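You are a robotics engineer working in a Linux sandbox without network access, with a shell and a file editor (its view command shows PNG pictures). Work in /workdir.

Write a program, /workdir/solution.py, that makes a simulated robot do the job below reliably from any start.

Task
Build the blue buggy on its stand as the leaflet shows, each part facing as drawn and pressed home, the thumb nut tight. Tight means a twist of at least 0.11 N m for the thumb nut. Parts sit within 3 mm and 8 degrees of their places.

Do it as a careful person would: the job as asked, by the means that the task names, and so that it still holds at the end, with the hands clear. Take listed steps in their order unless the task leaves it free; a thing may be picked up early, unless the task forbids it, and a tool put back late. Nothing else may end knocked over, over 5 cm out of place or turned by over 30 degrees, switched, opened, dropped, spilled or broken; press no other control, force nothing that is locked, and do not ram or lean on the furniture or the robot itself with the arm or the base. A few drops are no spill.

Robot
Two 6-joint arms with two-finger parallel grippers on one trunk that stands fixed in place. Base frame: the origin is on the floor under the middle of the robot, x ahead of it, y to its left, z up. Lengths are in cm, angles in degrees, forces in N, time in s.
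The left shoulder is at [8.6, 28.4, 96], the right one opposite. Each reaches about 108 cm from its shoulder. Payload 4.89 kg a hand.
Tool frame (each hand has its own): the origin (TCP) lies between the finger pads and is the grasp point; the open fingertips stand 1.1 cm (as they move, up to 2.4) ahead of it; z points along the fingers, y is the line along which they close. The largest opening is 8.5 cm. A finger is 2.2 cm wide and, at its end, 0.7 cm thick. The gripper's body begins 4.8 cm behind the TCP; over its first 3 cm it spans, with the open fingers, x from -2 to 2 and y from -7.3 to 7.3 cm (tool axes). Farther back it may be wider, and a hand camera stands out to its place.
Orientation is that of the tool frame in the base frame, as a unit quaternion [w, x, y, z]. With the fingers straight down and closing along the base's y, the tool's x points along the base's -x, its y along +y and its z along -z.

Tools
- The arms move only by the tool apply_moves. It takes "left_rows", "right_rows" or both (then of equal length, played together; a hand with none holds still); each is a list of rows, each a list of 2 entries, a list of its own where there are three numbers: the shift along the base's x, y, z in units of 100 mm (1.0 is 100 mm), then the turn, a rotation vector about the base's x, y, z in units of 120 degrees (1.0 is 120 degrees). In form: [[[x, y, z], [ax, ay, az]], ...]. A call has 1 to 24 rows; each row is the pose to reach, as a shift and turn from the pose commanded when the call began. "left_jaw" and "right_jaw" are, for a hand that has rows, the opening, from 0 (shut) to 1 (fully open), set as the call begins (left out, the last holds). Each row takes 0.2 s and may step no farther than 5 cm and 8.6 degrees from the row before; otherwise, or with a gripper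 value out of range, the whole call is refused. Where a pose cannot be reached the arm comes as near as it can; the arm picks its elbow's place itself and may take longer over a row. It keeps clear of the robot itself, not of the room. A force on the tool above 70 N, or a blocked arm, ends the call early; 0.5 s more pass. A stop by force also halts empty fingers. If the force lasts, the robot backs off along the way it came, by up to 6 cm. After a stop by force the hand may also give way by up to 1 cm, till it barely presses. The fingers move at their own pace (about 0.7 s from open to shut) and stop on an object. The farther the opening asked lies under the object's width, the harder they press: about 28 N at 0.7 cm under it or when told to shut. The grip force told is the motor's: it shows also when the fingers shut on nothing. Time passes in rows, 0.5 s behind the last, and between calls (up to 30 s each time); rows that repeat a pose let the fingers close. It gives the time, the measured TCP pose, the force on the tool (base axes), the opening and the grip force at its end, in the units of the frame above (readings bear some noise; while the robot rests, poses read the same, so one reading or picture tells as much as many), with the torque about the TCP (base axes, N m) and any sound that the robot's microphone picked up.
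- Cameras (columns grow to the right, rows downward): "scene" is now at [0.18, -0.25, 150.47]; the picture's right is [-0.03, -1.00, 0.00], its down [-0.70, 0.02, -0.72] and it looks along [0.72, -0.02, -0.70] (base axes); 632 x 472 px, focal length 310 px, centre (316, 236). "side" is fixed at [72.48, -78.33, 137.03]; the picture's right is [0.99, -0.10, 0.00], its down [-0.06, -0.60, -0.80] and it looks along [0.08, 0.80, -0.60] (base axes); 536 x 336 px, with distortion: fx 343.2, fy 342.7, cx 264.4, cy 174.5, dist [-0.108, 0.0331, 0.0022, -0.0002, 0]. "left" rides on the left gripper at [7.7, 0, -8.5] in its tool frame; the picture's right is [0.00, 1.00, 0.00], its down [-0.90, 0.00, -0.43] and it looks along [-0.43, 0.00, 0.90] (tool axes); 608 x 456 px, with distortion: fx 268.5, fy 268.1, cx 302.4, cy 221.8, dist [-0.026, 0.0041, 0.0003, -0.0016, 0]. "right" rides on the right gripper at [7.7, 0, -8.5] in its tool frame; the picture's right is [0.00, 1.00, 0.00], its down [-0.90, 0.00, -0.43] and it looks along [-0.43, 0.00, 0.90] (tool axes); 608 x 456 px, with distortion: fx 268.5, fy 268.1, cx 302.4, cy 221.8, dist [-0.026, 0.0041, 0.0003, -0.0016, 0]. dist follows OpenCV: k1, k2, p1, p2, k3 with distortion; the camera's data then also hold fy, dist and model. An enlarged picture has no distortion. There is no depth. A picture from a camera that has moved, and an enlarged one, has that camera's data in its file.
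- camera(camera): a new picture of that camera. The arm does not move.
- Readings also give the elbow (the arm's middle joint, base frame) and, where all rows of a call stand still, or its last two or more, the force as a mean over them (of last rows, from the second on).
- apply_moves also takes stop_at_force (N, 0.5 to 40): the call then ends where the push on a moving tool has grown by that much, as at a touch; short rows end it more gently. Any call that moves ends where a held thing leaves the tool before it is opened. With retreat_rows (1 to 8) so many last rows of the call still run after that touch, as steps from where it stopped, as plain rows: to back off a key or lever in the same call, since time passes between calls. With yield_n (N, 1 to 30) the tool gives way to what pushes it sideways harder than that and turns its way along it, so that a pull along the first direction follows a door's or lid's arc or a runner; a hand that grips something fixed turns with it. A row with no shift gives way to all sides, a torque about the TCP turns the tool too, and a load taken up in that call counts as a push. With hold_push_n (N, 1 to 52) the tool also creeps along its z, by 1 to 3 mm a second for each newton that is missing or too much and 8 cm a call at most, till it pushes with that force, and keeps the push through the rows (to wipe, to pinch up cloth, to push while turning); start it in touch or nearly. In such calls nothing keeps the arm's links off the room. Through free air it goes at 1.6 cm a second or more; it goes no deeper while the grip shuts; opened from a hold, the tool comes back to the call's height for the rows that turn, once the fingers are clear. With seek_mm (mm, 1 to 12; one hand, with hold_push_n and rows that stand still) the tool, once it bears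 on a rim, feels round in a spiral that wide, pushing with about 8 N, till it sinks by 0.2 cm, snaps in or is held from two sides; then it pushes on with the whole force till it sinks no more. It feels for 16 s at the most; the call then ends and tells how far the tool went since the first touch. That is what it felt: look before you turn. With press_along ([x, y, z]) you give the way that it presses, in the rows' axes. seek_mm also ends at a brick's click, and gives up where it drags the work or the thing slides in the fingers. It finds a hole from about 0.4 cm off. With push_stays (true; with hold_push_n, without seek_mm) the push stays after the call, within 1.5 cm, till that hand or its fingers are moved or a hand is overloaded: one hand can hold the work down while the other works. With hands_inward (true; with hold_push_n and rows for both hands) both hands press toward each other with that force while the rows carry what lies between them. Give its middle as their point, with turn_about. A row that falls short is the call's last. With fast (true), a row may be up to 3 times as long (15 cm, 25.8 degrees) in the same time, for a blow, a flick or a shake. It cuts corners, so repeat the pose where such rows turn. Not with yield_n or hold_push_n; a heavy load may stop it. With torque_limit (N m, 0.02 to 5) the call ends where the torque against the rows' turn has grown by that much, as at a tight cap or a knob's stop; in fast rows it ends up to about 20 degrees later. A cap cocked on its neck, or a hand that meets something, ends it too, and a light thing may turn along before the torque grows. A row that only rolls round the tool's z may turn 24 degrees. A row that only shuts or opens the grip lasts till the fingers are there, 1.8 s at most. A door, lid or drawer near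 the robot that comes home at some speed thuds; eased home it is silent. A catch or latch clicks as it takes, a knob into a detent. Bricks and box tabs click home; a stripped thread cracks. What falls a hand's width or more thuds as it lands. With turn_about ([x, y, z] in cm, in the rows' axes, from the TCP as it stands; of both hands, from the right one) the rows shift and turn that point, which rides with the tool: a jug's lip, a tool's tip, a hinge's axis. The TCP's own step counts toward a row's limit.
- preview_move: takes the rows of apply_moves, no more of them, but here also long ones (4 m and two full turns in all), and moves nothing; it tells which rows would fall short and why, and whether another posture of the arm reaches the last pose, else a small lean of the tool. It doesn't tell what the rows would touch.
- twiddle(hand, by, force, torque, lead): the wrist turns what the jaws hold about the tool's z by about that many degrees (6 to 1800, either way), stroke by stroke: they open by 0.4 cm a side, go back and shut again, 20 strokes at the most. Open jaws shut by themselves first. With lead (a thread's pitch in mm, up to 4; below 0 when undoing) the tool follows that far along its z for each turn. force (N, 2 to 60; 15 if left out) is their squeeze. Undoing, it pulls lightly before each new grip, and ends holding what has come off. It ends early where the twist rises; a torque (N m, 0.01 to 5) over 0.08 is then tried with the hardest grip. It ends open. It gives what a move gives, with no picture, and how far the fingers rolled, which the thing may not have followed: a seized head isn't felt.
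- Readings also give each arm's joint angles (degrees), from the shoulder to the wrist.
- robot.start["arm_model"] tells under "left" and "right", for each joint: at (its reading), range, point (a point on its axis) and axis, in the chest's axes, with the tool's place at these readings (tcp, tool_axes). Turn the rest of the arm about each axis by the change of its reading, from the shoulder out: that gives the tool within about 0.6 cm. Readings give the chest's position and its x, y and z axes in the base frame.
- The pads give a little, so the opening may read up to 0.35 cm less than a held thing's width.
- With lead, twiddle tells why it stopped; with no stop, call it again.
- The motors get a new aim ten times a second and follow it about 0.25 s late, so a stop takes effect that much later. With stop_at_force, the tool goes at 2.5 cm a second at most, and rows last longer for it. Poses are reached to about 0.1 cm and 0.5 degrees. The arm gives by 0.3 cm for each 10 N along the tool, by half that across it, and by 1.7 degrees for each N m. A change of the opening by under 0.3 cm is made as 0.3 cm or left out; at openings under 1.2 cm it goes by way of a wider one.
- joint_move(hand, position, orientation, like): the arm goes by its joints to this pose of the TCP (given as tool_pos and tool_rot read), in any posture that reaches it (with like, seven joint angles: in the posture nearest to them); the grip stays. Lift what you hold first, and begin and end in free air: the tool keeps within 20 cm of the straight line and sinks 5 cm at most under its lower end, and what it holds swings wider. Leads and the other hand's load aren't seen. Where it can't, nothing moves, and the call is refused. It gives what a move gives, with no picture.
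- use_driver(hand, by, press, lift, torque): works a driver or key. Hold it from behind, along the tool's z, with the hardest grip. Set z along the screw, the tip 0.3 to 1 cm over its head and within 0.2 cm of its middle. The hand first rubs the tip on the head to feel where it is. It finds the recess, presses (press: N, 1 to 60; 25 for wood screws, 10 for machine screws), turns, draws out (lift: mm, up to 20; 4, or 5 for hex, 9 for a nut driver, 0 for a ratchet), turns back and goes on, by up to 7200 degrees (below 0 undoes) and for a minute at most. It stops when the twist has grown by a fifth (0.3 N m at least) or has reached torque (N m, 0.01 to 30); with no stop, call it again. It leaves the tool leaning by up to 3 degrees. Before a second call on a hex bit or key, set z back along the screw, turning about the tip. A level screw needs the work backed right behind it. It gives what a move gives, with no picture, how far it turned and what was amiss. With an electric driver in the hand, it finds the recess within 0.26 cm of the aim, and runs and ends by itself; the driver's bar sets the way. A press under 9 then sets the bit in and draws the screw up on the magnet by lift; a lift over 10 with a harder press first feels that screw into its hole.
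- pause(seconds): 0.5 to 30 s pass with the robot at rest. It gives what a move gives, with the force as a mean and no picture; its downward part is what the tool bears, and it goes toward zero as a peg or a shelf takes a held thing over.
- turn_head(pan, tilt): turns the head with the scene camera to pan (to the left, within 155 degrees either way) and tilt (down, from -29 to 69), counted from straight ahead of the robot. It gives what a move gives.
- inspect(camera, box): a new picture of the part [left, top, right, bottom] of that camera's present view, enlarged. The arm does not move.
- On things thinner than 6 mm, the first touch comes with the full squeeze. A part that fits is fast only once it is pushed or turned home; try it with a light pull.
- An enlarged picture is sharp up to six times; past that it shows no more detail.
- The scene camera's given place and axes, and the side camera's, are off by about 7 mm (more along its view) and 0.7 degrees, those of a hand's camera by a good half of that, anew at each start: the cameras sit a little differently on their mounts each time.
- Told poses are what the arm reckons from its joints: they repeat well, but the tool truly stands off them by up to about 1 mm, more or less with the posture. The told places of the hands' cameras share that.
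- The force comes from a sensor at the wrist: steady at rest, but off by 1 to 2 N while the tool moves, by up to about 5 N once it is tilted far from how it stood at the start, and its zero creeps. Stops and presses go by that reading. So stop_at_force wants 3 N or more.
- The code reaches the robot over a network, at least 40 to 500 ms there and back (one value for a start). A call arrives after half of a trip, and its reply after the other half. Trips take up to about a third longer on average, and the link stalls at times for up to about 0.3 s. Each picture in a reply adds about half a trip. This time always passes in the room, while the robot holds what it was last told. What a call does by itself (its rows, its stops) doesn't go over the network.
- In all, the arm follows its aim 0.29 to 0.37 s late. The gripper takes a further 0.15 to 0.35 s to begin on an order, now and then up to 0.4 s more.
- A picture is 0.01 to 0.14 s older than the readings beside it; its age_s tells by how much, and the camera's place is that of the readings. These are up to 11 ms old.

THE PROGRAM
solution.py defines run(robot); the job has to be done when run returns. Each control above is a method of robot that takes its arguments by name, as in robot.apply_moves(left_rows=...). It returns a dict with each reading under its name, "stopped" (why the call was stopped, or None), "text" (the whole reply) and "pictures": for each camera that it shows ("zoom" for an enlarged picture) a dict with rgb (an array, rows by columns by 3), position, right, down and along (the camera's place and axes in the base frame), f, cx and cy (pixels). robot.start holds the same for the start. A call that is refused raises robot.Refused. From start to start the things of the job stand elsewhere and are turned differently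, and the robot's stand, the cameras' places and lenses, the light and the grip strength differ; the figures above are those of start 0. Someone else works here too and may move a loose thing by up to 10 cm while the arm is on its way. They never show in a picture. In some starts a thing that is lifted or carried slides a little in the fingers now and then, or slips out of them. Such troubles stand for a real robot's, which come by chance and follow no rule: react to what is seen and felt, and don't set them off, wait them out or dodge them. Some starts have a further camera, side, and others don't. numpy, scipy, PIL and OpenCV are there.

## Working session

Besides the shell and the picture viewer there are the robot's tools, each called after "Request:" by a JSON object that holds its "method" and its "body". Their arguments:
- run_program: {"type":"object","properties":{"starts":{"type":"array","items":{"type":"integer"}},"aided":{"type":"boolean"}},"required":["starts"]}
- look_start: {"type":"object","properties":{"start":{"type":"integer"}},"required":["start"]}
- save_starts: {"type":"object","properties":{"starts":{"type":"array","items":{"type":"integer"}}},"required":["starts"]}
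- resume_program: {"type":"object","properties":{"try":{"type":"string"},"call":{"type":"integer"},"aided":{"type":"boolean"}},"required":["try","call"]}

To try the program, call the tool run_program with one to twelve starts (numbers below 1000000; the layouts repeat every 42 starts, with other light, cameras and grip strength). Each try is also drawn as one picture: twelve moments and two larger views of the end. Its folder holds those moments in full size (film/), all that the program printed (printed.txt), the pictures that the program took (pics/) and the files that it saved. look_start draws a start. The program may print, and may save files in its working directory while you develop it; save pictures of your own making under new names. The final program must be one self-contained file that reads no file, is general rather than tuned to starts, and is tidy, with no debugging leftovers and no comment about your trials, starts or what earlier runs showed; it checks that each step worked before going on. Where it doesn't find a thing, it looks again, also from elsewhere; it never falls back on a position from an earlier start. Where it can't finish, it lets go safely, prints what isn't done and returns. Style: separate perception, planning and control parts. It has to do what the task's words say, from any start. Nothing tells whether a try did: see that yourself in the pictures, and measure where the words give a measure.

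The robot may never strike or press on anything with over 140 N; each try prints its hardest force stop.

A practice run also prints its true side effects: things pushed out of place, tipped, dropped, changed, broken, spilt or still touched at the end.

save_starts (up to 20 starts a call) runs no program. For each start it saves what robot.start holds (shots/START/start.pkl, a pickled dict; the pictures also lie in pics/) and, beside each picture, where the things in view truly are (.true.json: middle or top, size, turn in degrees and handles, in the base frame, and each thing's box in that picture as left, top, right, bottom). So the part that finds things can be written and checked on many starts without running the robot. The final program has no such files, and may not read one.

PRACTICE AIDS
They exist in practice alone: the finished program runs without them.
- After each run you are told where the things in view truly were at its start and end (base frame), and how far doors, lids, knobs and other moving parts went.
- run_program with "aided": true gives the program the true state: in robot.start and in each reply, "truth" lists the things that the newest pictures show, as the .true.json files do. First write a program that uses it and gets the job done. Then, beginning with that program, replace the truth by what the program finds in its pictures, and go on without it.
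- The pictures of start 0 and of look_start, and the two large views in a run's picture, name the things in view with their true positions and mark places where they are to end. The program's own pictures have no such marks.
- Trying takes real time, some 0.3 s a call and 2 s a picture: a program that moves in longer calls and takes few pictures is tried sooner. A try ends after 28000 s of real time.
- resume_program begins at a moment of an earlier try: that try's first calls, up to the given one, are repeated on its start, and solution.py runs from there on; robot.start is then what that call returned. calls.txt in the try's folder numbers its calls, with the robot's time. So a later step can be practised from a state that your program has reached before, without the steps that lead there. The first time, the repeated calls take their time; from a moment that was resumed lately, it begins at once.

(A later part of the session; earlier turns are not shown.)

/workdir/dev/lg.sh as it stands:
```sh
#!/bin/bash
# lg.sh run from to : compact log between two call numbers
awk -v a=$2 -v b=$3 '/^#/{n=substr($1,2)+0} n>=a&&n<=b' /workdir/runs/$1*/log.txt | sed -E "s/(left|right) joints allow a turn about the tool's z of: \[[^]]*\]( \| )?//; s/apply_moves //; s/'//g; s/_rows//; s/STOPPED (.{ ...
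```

```bash
cd /workdir && ls && ls src dev runs && wc -l src/*.py && dev/lg.sh 013 205 280
```

```text
dev
pics
runs
shots
solution.py
src
start0
stats.py
v.png
v1.png
v2.png
v3.png
dev:
build.py
cal_009_start0.pkl
cal_010_start15.pkl
cal_010_start22.pkl
cal_010_start6.pkl
cal_010_start9.pkl
d1.py
d2.py
d3.py
d4.py
d5.py
d6.py
d7.py
d8.py
d9.py
d_right.npy
data.py
dims.py
e1.py
e_right.npy
env.py
k0.py
k1.py
kin0.py
lg.sh
lib0.py
models0.py
p1.py
p2.py
p_battery.json
p_chassis.json
p_clamp.json
p_controller.json
p_lamp.json
p_lcard.json
p_motor.json
p_nut.json
p_rcard.json
p_receiver.json
p_sensor.json
p_shield.json
p_stand.json
p_wheel.json
paints0.py
poses.pkl
s1.py
s2.py
sheet.py
src_old
t1.py
t2.py
trailer.py
tri.py
x_tip.py

runs:
002_start0
004_start0
005_start4
006_start10
006_start21
007_start4
008_start0
008_start15
008_start22
008_start24
008_start6
008_start9
009_start0
010_start15
010_start22
010_start6
010_start9
011_start4
012_start4
013_start4

src:
00_head.py
05_geometry.py
10_kit.py
20_views.py
22_search.py
24_world.py
30_kinematics.py
32_grasps.py
34_routes.py
40_control.py
50_scout.py
52_build.py
    17 src/00_head.py
   272 src/05_geometry.py
   364 src/10_kit.py
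   188 src/20_views.py
   196 src/22_search.py
   224 src/24_world.py
   144 src/30_kinematics.py
   260 src/32_grasps.py
    82 src/34_routes.py
   176 src/40_control.py
   145 src/50_scout.py
   234 src/52_build.py
  2302 total
#206 572.7 {right: 10, right_jaw: 0.84} -> [85.93, -21.38, 82.16] F[-0.1, 1.1, 1.8] gap 7.08  
#207 None inspect {camera: right, box: [217, 170, 382, 293]}  
   FIT _pick wheel [207] e0.69 p0.61 n386 [ 85.9  -20.57  77.39] up [ 0. -0. -1.] [-0.05 -0.04 -0.01 -0.56  0.02  0.28]
#208 574.2 {right: 2} -> [86.03, -21.51, 81.03] F[0.3, 0.5, 1.9] gap 7.11  
#209 576.2 {stop_at_force: 5, right: 6} -> [85.84, -21.4, 78.64] F[0.1, 0.0, 1.4] gap 7.08  
#210 578.2 {right: 1, right_jaw: 0.0} -> [85.88, -21.42, 78.69] F[0.1, 0.0, 1.4] gap 5.55  
#211 580.0 {right: 5} -> [85.86, -21.38, 82.12] F[0.3, 0.8, 0.6] gap 5.55  
#212 None inspect {camera: right, box: [212, 226, 386, 356]}  
   FIT find_in_hand wheel [212] e0.71 p0.63 n368 [ 85.79 -20.56  80.87] up [ 0.01  0.   -1.  ] [-0.   -0.06 -0.04  0.44  0.   -0.02]
   PLACE slot=True [ 83.27 -11.24  79.74] up [ 0.  0. -1.] tilt 22
#213 582.8 {right: 1} -> [85.84, -21.38, 85.52] F[0.4, 0.6, 0.6] gap 5.55  
#214 584.1 {right: 3} -> [83.26, -13.82, 85.5] F[0.4, 0.5, 0.7] gap 5.55  
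#215 585.7 {right: 4} -> [83.3, -13.77, 81.09] F[0.0, 0.4, 1.1] gap 5.55  
#216 590.3 {left: 14, left_jaw: 0.0} -> [81.5, 6.91, 82.97] F[-0.1, 1.0, 0.3] gap 0.0  
#217 591.3 {left: 1} -> [83.29, 4.32, 81.66] F[0.1, 0.7, 0.3] gap 0.0  
#218 596.4 {stop_at_force: 3, left: 17} -> [83.4, 2.68, 81.46] F[-0.1, 2.8, 0.2] gap 0.0  
#219 None inspect {camera: right, box: [171, 210, 428, 402]}  
   FIT find_in_hand wheel [219] e0.69 p0.62 n381 [ 83.23 -12.92  79.79] up [-0. -0. -1.] [ 0.   -0.01 -0.   -0.08 -0.02 -0.03]
   FIT _sight chassis [219] e0.73 p0.45 n156 [78.26 -5.08 80.56] up [-0.  0.  1.] [-0.   -0.04  0.07  0.01  0.03 -0.01]
#220 597.6 {right: 1} -> [83.31, -13.34, 81.05] F[0.0, 0.1, 0.7] gap 5.55  
#221 598.6 {right: 1} -> [83.3, -13.19, 81.14] F[0.2, 0.1, 1.1] gap 5.55  
#222 599.6 {right: 1} -> [83.28, -13.32, 81.1] F[0.2, 0.4, 0.5] gap 5.55  
#223 602.6 {stop_at_force: 4, right: 11} -> [83.26, -12.2, 81.07] F[-0.3, -1.3, 1.4] gap 5.55 STOPPED stopped in row 11 (right hand): force
#224 605.8 {hold_push_n: 25, press_along: [0.0, 1.0, 0.0], right: 12} -> [83.44, -11.42, 81.21] F[1.0, -24.0, 2.0] gap 5.55  heard: snap
#225 None inspect {camera: right, box: [217, 223, 389, 352]}  
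   FIT find_in_hand wheel [225] e0.66 p0.63 n360 [ 83.38 -10.64  79.91] up [-0.   -0.01 -1.  ] [ 0.   -0.02  0.01 -0.02 -0.01  0.05]
   MISFIT right wheel [-0.64  0.15  0.87] [ 0.11  0.64  0.1  -0.85  0.   -0.19]
#226 608.0 {right: 1, right_jaw: 0.75} -> [83.29, -10.65, 81.11] F[0.6, -8.0, 1.4] gap 6.45  
#227 609.8 {right: 5} -> [83.23, -10.38, 84.64] F[0.5, 0.6, 0.8] gap 6.39  
#228 611.2 {left: 3} -> [83.39, 4.67, 81.45] F[0.1, 0.7, 0.0] gap 0.0  
#229 614.9 {left: 14, left_jaw: 1.0} -> [53.79, 45.44, 104.52] F[-0.1, -0.5, 0.1] gap 8.49  
#230 615.8 {left: 1} -> [52.07, 48.03, 106.0] F[-0.5, -0.2, -0.5] gap 8.49  
#231 617.0 {right: 1} -> [83.21, -10.38, 86.08] F[-0.2, 0.1, 0.7] gap 6.39  
#232 619.2 {right: 7, right_jaw: 1.0} -> [80.41, -13.64, 91.72] F[0.3, 0.8, -0.4] gap 8.49  
#233 None inspect {camera: right, box: [224, 165, 376, 279]}  
#234 622.6 {right: 12, right_jaw: 1.0} -> [83.57, -11.74, 92.12] F[-0.1, 0.8, 0.2] gap 8.49  
#235 624.4 {right: 5} -> [84.66, -10.96, 92.37] F[0.0, 0.9, 0.0] gap 8.49  
#236 None inspect {camera: right, box: [225, 168, 376, 281]}  
   FIT _check chassis [233, 236] e0.45 p0.55 n543 [78.31 -4.76 80.67] up [ 0.03 -0.    1.  ] [ 0.09 -0.37  0.18 -0.28 -1.58 -2.61]
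   FIT _check wheel [233, 236] e0.20 p0.57 n800 [ 83.08 -10.82  79.88] up [-0.    0.03 -1.  ] [-0.29 -0.18 -0.02  2.62  0.13  5.98]
   MISFIT right wheel [-0.37  0.2   8.63] [ 0.02  0.37 -0.2   2.25  0.16  8.34]
PRINT right wheel check -0.37 0.20 8.63 0.20 0.57
PRINT right wheel: it isnt in its place
== locate right wheel
#237 627.9 {right: 11, right_jaw: 1.0} -> [83.21, -15.1, 91.64] F[0.1, 1.0, 1.3] gap 8.49  
#238 None inspect {camera: right, box: [244, 180, 360, 267]}  
#239 631.5 {right: 13, right_jaw: 1.0} -> [78.79, -10.84, 91.67] F[0.5, 1.3, -0.8] gap 8.49  
#240 None inspect {camera: right, box: [242, 180, 358, 267]}  
   FIT find_near wheel [238, 240] e0.58 p0.85 n646 [ 82.83 -11.42  80.39] up [-0.99  0.02  0.13] [ -0.25  -0.59   0.51 129.61   1.79 113.11]
   PICK right wheel right cost 5.5 hold 0.9 w 5.60 open 7.1 tilt 16 at [ 0.   -0.39  1.44]
#241 640.2 {right: 12, right_jaw: 0.84} -> [82.52, -10.96, 85.85] F[-0.2, 0.9, -0.2] gap 7.08  
#242 641.4 {right: 2} -> [82.86, -11.03, 85.29] F[0.1, 0.6, -0.1] gap 7.08  
#243 None inspect {camera: right, box: [218, 171, 381, 293]}  
   FIT _pick wheel [243] e0.57 p0.55 n300 [ 82.83 -11.43  80.4 ] up [-0.    0.02  1.  ] [ 0.   -0.01  0.01 -0.47 -0.02  0.2 ]
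#244 642.8 {right: 2} -> [82.92, -10.97, 84.22] F[1.3, 0.5, -0.5] gap 7.08  
#245 644.7 {stop_at_force: 5, right: 6} -> [82.87, -10.98, 81.81] F[-0.1, 0.2, -1.1] gap 7.08  
#246 647.0 {right: 1, right_jaw: 0.0} -> [82.88, -10.97, 81.84] F[-0.2, 0.3, -1.0] gap 5.61  
#247 648.7 {right: 5} -> [82.89, -10.99, 85.28] F[0.3, 0.9, -3.6] gap 5.61  
#248 None inspect {camera: right, box: [211, 220, 387, 352]}  
   FIT find_in_hand wheel [248] e0.31 p0.45 n370 [ 82.79 -11.48  83.84] up [-0.01  0.02  1.  ] [ 0.    0.   -0.05 -0.03 -0.04 -0.15]
PRINT right wheel: it doesnt show in the fingers
#249 650.2 {right: 1} -> [82.89, -11.03, 86.79] F[0.6, 1.2, -3.7] gap 5.61  
#250 651.4 {right: 1} -> [82.82, -10.94, 86.8] F[0.3, 0.7, -3.1] gap 5.61  
#251 652.5 {right: 2} -> [82.82, -11.01, 85.38] F[0.3, 0.7, -2.3] gap 5.61  
#252 655.3 {stop_at_force: 3, right: 9} -> [82.84, -11.1, 82.12] F[0.6, 1.0, -0.5] gap 5.61 STOPPED stopped in row 9 (right hand): force
#253 656.7 {right: 1, right_jaw: 0.75} -> [82.84, -11.1, 82.14] F[0.7, 0.7, -0.6] gap 6.48  
#254 658.5 {right: 5} -> [82.88, -11.07, 85.61] F[0.4, 1.1, -1.6] gap 6.48  
== locate right wheel
#255 659.6 {right: 1} -> [82.84, -11.07, 87.14] F[0.6, 0.5, -0.8] gap 6.48  
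#256 661.3 {right: 4, right_jaw: 1.0} -> [83.2, -10.25, 93.12] F[0.3, 1.1, 0.2] gap 8.49  
#257 None inspect {camera: right, box: [242, 180, 358, 267]}  
#258 664.7 {right: 12, right_jaw: 1.0} -> [79.92, -11.95, 92.6] F[0.8, 1.9, -0.4] gap 8.49  
#259 666.4 {right: 5} -> [78.72, -12.59, 92.46] F[0.3, 1.6, -0.3] gap 8.49  
#260 None inspect {camera: right, box: [242, 179, 358, 267]}  
   FIT find_near wheel [257, 260] e0.62 p0.69 n753 [ 82.77 -11.45  80.81] up [-0.99 -0.06 -0.15] [ -0.04   0.07   0.12 134.88  -4.2  116.19]
   PICK right wheel right cost 2.5 hold 0.4 w 5.60 open 7.1 tilt 19 at [ 0.   -0.85 -1.26]
#261 674.6 {right: 11, right_jaw: 0.84} -> [82.7, -12.24, 85.6] F[-0.9, 0.6, 1.0] gap 7.08  
#262 None inspect {camera: right, box: [218, 174, 381, 296]}  
   FIT _pick wheel [262] e0.63 p0.63 n400 [ 82.74 -11.47  80.8 ] up [-0.   -0.07 -1.  ] [-0.03 -0.02 -0.   -0.45 -0.05  0.18]
#263 676.0 {right: 2} -> [82.7, -12.22, 84.54] F[0.3, 1.1, 1.5] gap 7.08  
#264 678.1 {stop_at_force: 5, right: 7} -> [82.7, -12.25, 82.12] F[0.0, 0.4, 1.4] gap 7.08  
#265 680.4 {right: 1, right_jaw: 0.0} -> [82.71, -12.25, 82.12] F[0.2, 0.5, 2.7] gap 5.55  
#266 682.2 {right: 5} -> [82.71, -12.27, 85.61] F[-0.6, 0.5, -1.2] gap 5.55  
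#267 None inspect {camera: right, box: [212, 226, 386, 356]}  
   FIT find_in_hand wheel [267] e0.71 p0.63 n368 [ 82.69 -11.49  84.26] up [-0.   -0.06 -1.  ] [-0.   -0.03 -0.04  0.4  -0.12  0.01]
   PLACE slot=True [ 83.07 -11.2   79.74] up [-0. -0. -1.] tilt 22
#268 684.9 {right: 1} -> [82.72, -12.25, 86.95] F[-0.1, 0.5, -1.2] gap 5.55  
#269 686.0 {right: 1} -> [82.94, -13.79, 87.14] F[0.3, 0.4, -1.0] gap 5.55  
#270 687.6 {right: 4} -> [83.01, -13.73, 81.74] F[-1.0, -0.7, 12.8] gap 5.55  
#271 692.2 {left: 14, left_jaw: 0.0} -> [81.48, 7.61, 83.43] F[0.1, 1.2, 0.4] gap 0.0  
#272 693.4 {left: 2} -> [83.79, 4.38, 81.51] F[-0.2, 1.0, 0.5] gap 0.0  
#273 697.5 {stop_at_force: 3, left: 17} -> [83.82, 2.73, 81.54] F[-0.3, 1.2, 0.6] gap 0.0  
#274 None inspect {camera: right, box: [175, 200, 424, 387]}  
   FIT find_in_hand wheel [274] e0.65 p0.63 n381 [ 82.99 -12.87  80.44] up [ 0.01  0.04 -1.  ] [ 0.   -0.    0.01  1.71 -0.13  0.01]
   FIT _sight chassis [274] e0.25 p0.45 n142 [78.52 -4.74 80.74] up [0. 0. 1.] [ 0.17  0.04  0.25  0.05 -0.13  0.01]
PRINT right wheel: the chassis isnt where it was
#275 699.2 {left: 3} -> [83.82, 4.73, 81.52] F[-0.1, 0.7, 0.5] gap 0.0  
#276 703.8 {left: 14, left_jaw: 1.0} -> [54.42, 44.71, 104.19] F[-0.1, 0.0, -0.2] gap 8.52  
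#277 705.1 {left: 2} -> [52.08, 47.99, 105.96] F[-0.5, 0.1, 0.0] gap 8.52  
#278 706.3 {right: 2} -> [82.91, -13.72, 86.96] F[0.0, -0.1, -2.5] gap 5.55  
PRINT Stopped: the right arm fell short (None)
#279 709.8 {right: 13} -> [52.05, -48.04, 106.06] F[0.0, 0.6, -2.5] gap 5.55  
```

View /workdir/runs/013_start4/film.png

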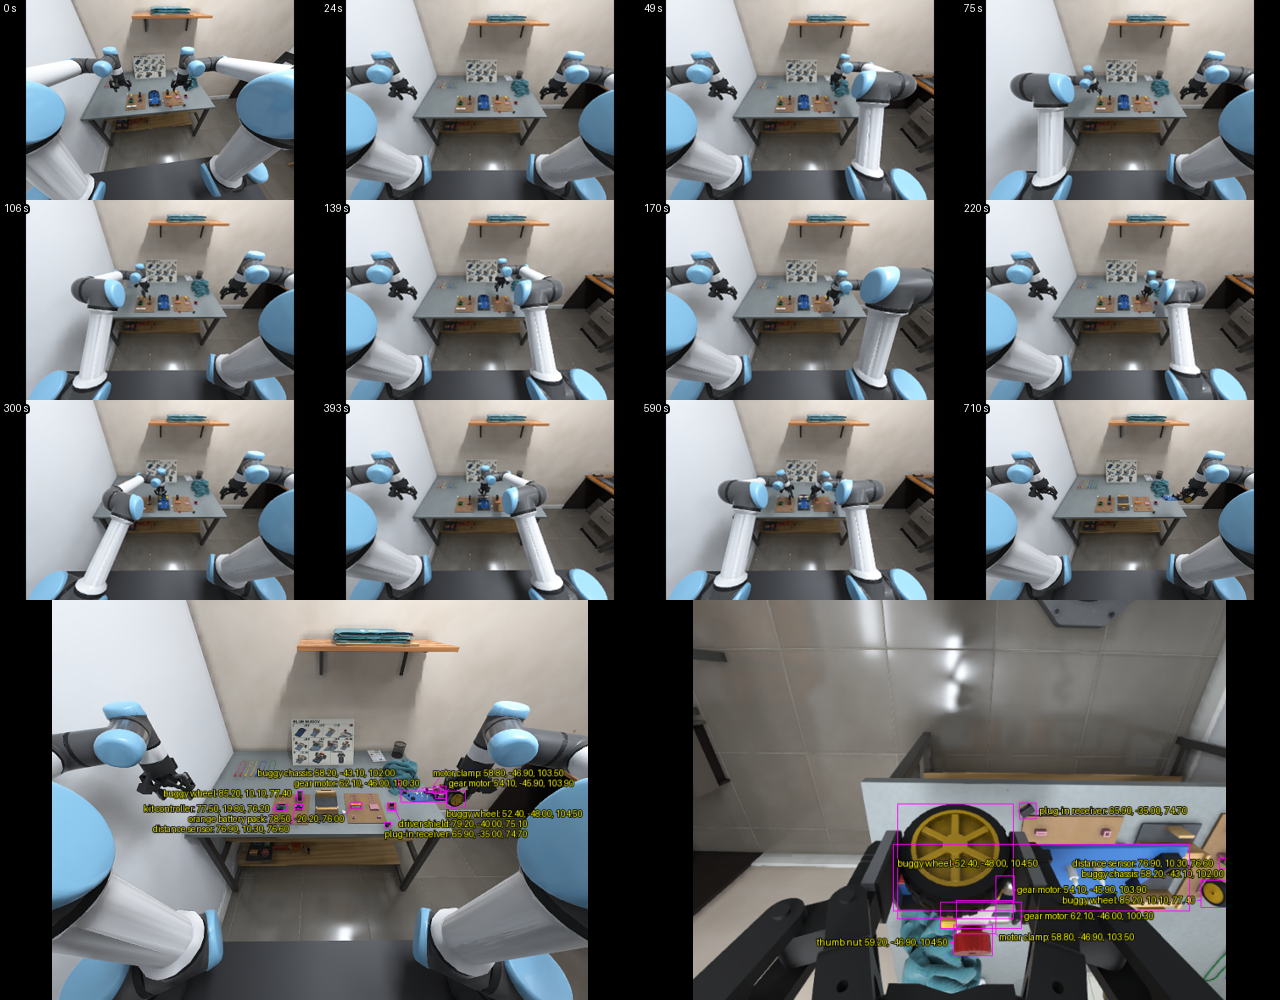

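```bash
cd /workdir && cat src/00_head.py src/05_geometry.py
```

```text
"""Builds the blue buggy on its stand.

The file has six parts: geometry, the kit, perception, planning, control and the job.
Lengths are in cm, angles in degrees, forces in N. A pose is a 4 x 4 matrix.
"""
import itertools
from dataclasses import dataclass, field
from functools import lru_cache, partial

import cv2
import numpy as np
from numpy.lib.stride_tricks import sliding_window_view
from scipy import ndimage
from scipy.optimize import least_squares
from scipy.spatial import ConvexHull
from scipy.spatial.transform import Rotation


# ======================================================================================
# Geometry
# ======================================================================================

X, Y, Z = np.eye(3)


def norm(v):
    return np.linalg.norm(v, axis=-1)


def dot(a, b):
    return (a * b).sum(-1)


def unit(v):
    v = np.asarray(v, float)
    return v / np.maximum(norm(v), 1e-12)[..., None]


def turn(axis, degrees):
    """The matrix that turns about a unit axis; a stack of them for an array of angles."""
    x, y, z = axis
    cross = np.array([[0, -z, y], [z, 0, -x], [-y, x, 0]])
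    radians = np.radians(degrees)[..., None, None]
    return np.eye(3) + np.sin(radians) * cross + (1 - np.cos(radians)) * (cross @ cross)


def rotvec(rot):
    return Rotation.from_matrix(rot).as_rotvec(degrees=True)


def from_rotvec(vector):
    return turn(unit(vector), norm(vector))


def angle(a, b):
    return np.degrees(np.arccos(np.clip(dot(unit(a), unit(b)), -1, 1)))


def shortest_turn(a, b):
    """The least rotation that takes direction a to direction b."""
    axis = np.cross(a, b)
    if norm(axis) < 1e-9:
        axis = np.cross(a, X if abs(unit(a)[0]) < 0.9 else Y)
    return turn(unit(axis), angle(a, b))


def swing(axis, a, b):
    """The angle about the axis from a to b."""
    return np.degrees(np.arctan2(np.cross(a, b) @ axis, dot(a, b) - (a @ axis) * (b @ axis)))


def rotate(rot, vector):
    return (rot @ np.asarray(vector)[..., None])[..., 0]


def pose(position=(0, 0, 0), rot=np.eye(3)):
    out = np.zeros(np.broadcast_shapes(np.shape(position)[:-1], np.shape(rot)[:-2]) + (4, 4))
    out[..., :3, :3], out[..., :3, 3], out[..., 3, 3] = rot, position, 1
    return out


def inverse(p):
    back = np.swapaxes(p[..., :3, :3], -1, -2)
    return pose(-rotate(back, p[..., :3, 3]), back)


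def apply(p, points):
    """The points carried by a pose; for a stack of poses, one set of points for each."""
    origin = p[:3, 3] if p.ndim == 2 else p[:, None, :3, 3]
    return np.asarray(points) @ np.swapaxes(p[..., :3, :3], -1, -2) + origin


def shifted(p, shift):
    return pose(p[..., :3, 3] + shift, p[..., :3, :3])


def squared(axes):
    """The rotation nearest to three roughly square axes."""
    u, _, v = np.linalg.svd(np.transpose(axes))
    return u @ v


def grid(*ticks):
    return np.stack(np.meshgrid(*ticks, indexing='ij'), -1).reshape(-1, len(ticks))


def twisted(p, twist):
    """The pose moved by a shift and turned about its own origin (radians, outer axes)."""
    return pose(p[:3, 3] + twist[:3], from_rotvec(np.degrees(twist[3:])) @ p[:3, :3])


def twist_between(a, b):
    return np.r_[b[:3, 3] - a[:3, 3], np.radians(rotvec(b[:3, :3] @ a[:3, :3].T))]


def apart(a, b):
    """Distance and angle between two poses."""
    twist = twist_between(a, b)
    return norm(twist[:3]), np.degrees(norm(twist[3:]))


def sphere_points(count):
    k = np.arange(count) + 0.5
    z, around = 1 - 2 * k / count, k * np.pi * (3 - 5 ** 0.5)
    return np.c_[np.sqrt(1 - z * z) * np.cos(around), np.sqrt(1 - z * z) * np.sin(around), z]


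@dataclass
class Solid:
    """A convex piece: the hull of its corners, grown by the radius of its rounded edges."""
    corners: np.ndarray
    paint: str
    rounding: float = 0.0


def box(xs, ys, zs, paint, rounding=0.0):
    spans = [(min(s) + rounding, max(s) - rounding) for s in (xs, ys, zs)]
    return Solid(grid(*spans).astype(float), paint, rounding)


def about(middle, half):
    return middle - half, middle + half


def disc(axis, centre, radius, span, paint, sides=20):
    return lathe(axis, centre, [(radius, place) for place in span], paint, sides)


def lathe(axis, centre, profile, paint, sides=20):
    """A solid of revolution about axis 0, 1 or 2; the profile lists (radius, place)."""
    around = np.arange(sides) * 2 * np.pi / sides
    ring = np.c_[np.cos(around), np.sin(around)] * (1 + 3.3 / sides ** 2)
    rings = [np.insert(centre + radius * ring, axis, place, axis=1) for radius, place in profile]
    return Solid(np.concatenate(rings), paint)


def walls(xs, ys, zs, thickness, paint):
    """Four walls whose outside spans xs and ys."""
    (x0, x1), (y0, y1) = sorted(xs), sorted(ys)
    return [box((x0, x1), (y0, y0 + thickness), zs, paint),
            box((x0, x1), (y1 - thickness, y1), zs, paint),
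            box((x0, x0 + thickness), (y0 + thickness, y1 - thickness), zs, paint),
            box((x1 - thickness, x1), (y0 + thickness, y1 - thickness), zs, paint)]


def decal(face, outward=1):
    """The span of a printed mark through the face that it lies on."""
    return face - 0.06 * outward, face + 0.004 * outward


class Shape:
    """A union of solids, sampled along its edges and over its skin."""

    CREASE = np.cos(np.radians(24))

    def __init__(self, solids, spacing=0.1):
        self.solids, self.spacing = solids, spacing
        self.paints = np.array([PAINTS.index(s.paint) for s in solids])
        self.roundings = np.array([s.rounding for s in solids])
        self.corners = np.concatenate([s.corners for s in solids])
        self.hulls = [ConvexHull(s.corners) for s in solids]
        planes = [h.equations[np.unique(h.equations.round(5), axis=0, return_index=True)[1]]
                  - [0, 0, 0, s.rounding] for h, s in zip(self.hulls, solids)]
        self.solid_planes, self.planes = planes, np.concatenate(planes)
        self.first_plane = np.cumsum([0] + [len(p) for p in planes[:-1]])
        self._sample_edges()
        self._sample_skin()
        grow = np.repeat(self.roundings, [len(s.corners) for s in solids])[:, None]
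        outer = np.concatenate([self.corners + grow * d for d in (X, Y, Z, -X, -Y, -Z)])
        self.outline = outer[ConvexHull(outer).vertices]
        self.middle = (self.outline.min(0) + self.outline.max(0)) / 2
        self.radius = norm(self.outline - self.middle).max()

    def depths(self, points):
        """How far each point lies inside each solid."""
        heights = points @ self.planes[:, :3].T + self.planes[:, 3]
        return -np.maximum.reduceat(heights, self.first_plane, axis=1)

    def _paint_at(self, points, own):
        """The paint of another solid that holds each point, or -1."""
        inside = self.depths(points) > 0
        inside[np.arange(len(points)), own] = False
        return np.where(inside.any(1), self.paints[inside.argmax(1)], -1)

    def _sample_edges(self):
        rows, first = [], 0
        for own, hull in enumerate(self.hulls):
            for face, side in itertools.product(range(len(hull.simplices)), range(3)):
                other = hull.neighbors[face, side]
                a, b = hull.equations[face, :3], hull.equations[other, :3]
                if other < face or a @ b > 0.99999:
                    continue
                ends = np.delete(hull.simplices[face], side)
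                length = norm(hull.points[ends[1]] - hull.points[ends[0]])
                count = int(length / self.spacing + (0.5 if length < 0.08 else 1))
                rows += [(*(ends + first), (k + 0.5) / count, own, *a, *b) for k in range(count)]
            first += len(hull.points)
        rows = np.array(rows)
        ends, along, own = rows[:, :2].astype(int), rows[:, 2:3], rows[:, 3].astype(int)
        a, b = rows[:, 4:7], rows[:, 7:]
        points = self.corners[ends[:, 0]] * (1 - along) + self.corners[ends[:, 1]] * along
        grow = self.roundings[own][:, None]
        beyond = self._paint_at(points + unit(a + b) * (grow + 0.028), own)
        beside = [self._paint_at(points + p * grow + 0.028 * unit(p - q), own)
                  for p, q in ((a, b), (b, a))]
        buried = (beyond >= 0) & (beside[0] >= 0) & (beside[1] >= 0)
        seam = (beyond < 0) & ((beside[0] == self.paints[own]) | (beside[1] == self.paints[own]))
        keep = np.random.default_rng(0).permutation(np.flatnonzero(~buried & ~seam))
        self.edge_ends, self.edge_along = ends[keep], along[keep]
        self.edge_points, self.edge_solid = points[keep], own[keep]
        self.edge_faces = a[keep], b[keep]
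        self.edge_ways = unit(np.cross(a, b))[keep]
        self.edge_border = (np.maximum(*beside) >= 0)[keep]
        self.edge_sharp = (dot(a, b) < self.CREASE)[keep] & (grow[keep, 0] < 0.09)

    def _sample_skin(self):
        chance, rows = np.random.default_rng(1), []
        for own, hull in enumerate(self.hulls):
            triangles = hull.points[hull.simplices]
            areas = norm(np.cross(triangles[:, 1] - triangles[:, 0],
                                  triangles[:, 2] - triangles[:, 0])) / 2
            count = int(areas.sum() / (2 * self.spacing) ** 2) + 1
            picks = chance.choice(len(areas), count, p=areas / areas.sum())
            points = np.einsum('nk,nkd->nd', chance.dirichlet((1, 1, 1), count), triangles[picks])
            normals = hull.equations[picks, :3]
            rows.append(np.c_[points + normals * self.roundings[own], normals, [own] * count])
        rows = chance.permutation(np.concatenate(rows))
        rows = rows[self._paint_at(rows[:, :3] + 0.002 * rows[:, 3:6], rows[:, 6].astype(int)) < 0]
        self.skin_points, self.skin_normals = rows[:, :3], rows[:, 3:6]
        self.skin_solid = rows[:, 6].astype(int)

    def hides(self, points, eye, own=None):
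        """Which points the shape hides from the eye; a point's own solid doesn't count."""
        normals = self.planes[:, :3].astype(np.float32)
        heights = points.astype(np.float32) @ normals.T + (self.planes[:, 3] + 0.012).astype('f')
        slopes = (eye - points).astype(np.float32) @ normals.T + np.float32(1e-9)
        crossing = -heights / slopes
        enter = np.maximum.reduceat(np.where(slopes < 0, crossing, 0), self.first_plane, axis=1)
        leave = np.minimum.reduceat(np.where(slopes > 0, crossing, 1), self.first_plane, axis=1)
        hit = np.maximum(enter, 0) < leave
        if own is not None:
            hit[np.arange(len(points)), own] = False
        return hit.any(1)

    def contour(self, eye, most=500):
        """The edge samples seen from the eye: indices, places, sideways normals, weights."""
        a, b = self.edge_faces
        rays = unit(eye - self.edge_points)
        facing_a, facing_b = dot(rays, a) > 0, dot(rays, b) > 0
        rim = facing_a != facing_b
        across = np.cross(rays, self.edge_ways)
        drawn = (rim | (facing_a & self.edge_sharp)) & (norm(across) > 0.3)
        seen = np.flatnonzero(drawn)[:2 * most]
        outward, across = unit(a + b)[seen], unit(across[seen])
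        across *= np.where(dot(across, outward) < 0, -1, 1)[:, None]
        points = self.edge_points[seen] + self.roundings[self.edge_solid[seen]][:, None] * \
            np.where(rim[seen, None], across, outward)
        free = np.flatnonzero(~self.hides(points, eye, self.edge_solid[seen]))[:most]
        seen = seen[free]
        weights = np.where(rim[seen] | self.edge_border[seen], 1.0, 0.5)
        return seen, points[free], across[free], weights

    def skin(self, eye, most=300):
        """The skin samples seen from the eye, and their paints."""
        facing = dot(unit(eye - self.skin_points), self.skin_normals)
        seen = np.flatnonzero(facing > 0.25)[:2 * most]
        seen = seen[~self.hides(self.skin_points[seen], eye, self.skin_solid[seen])][:most]
        return self.skin_points[seen], self.paints[self.skin_solid[seen]]
```

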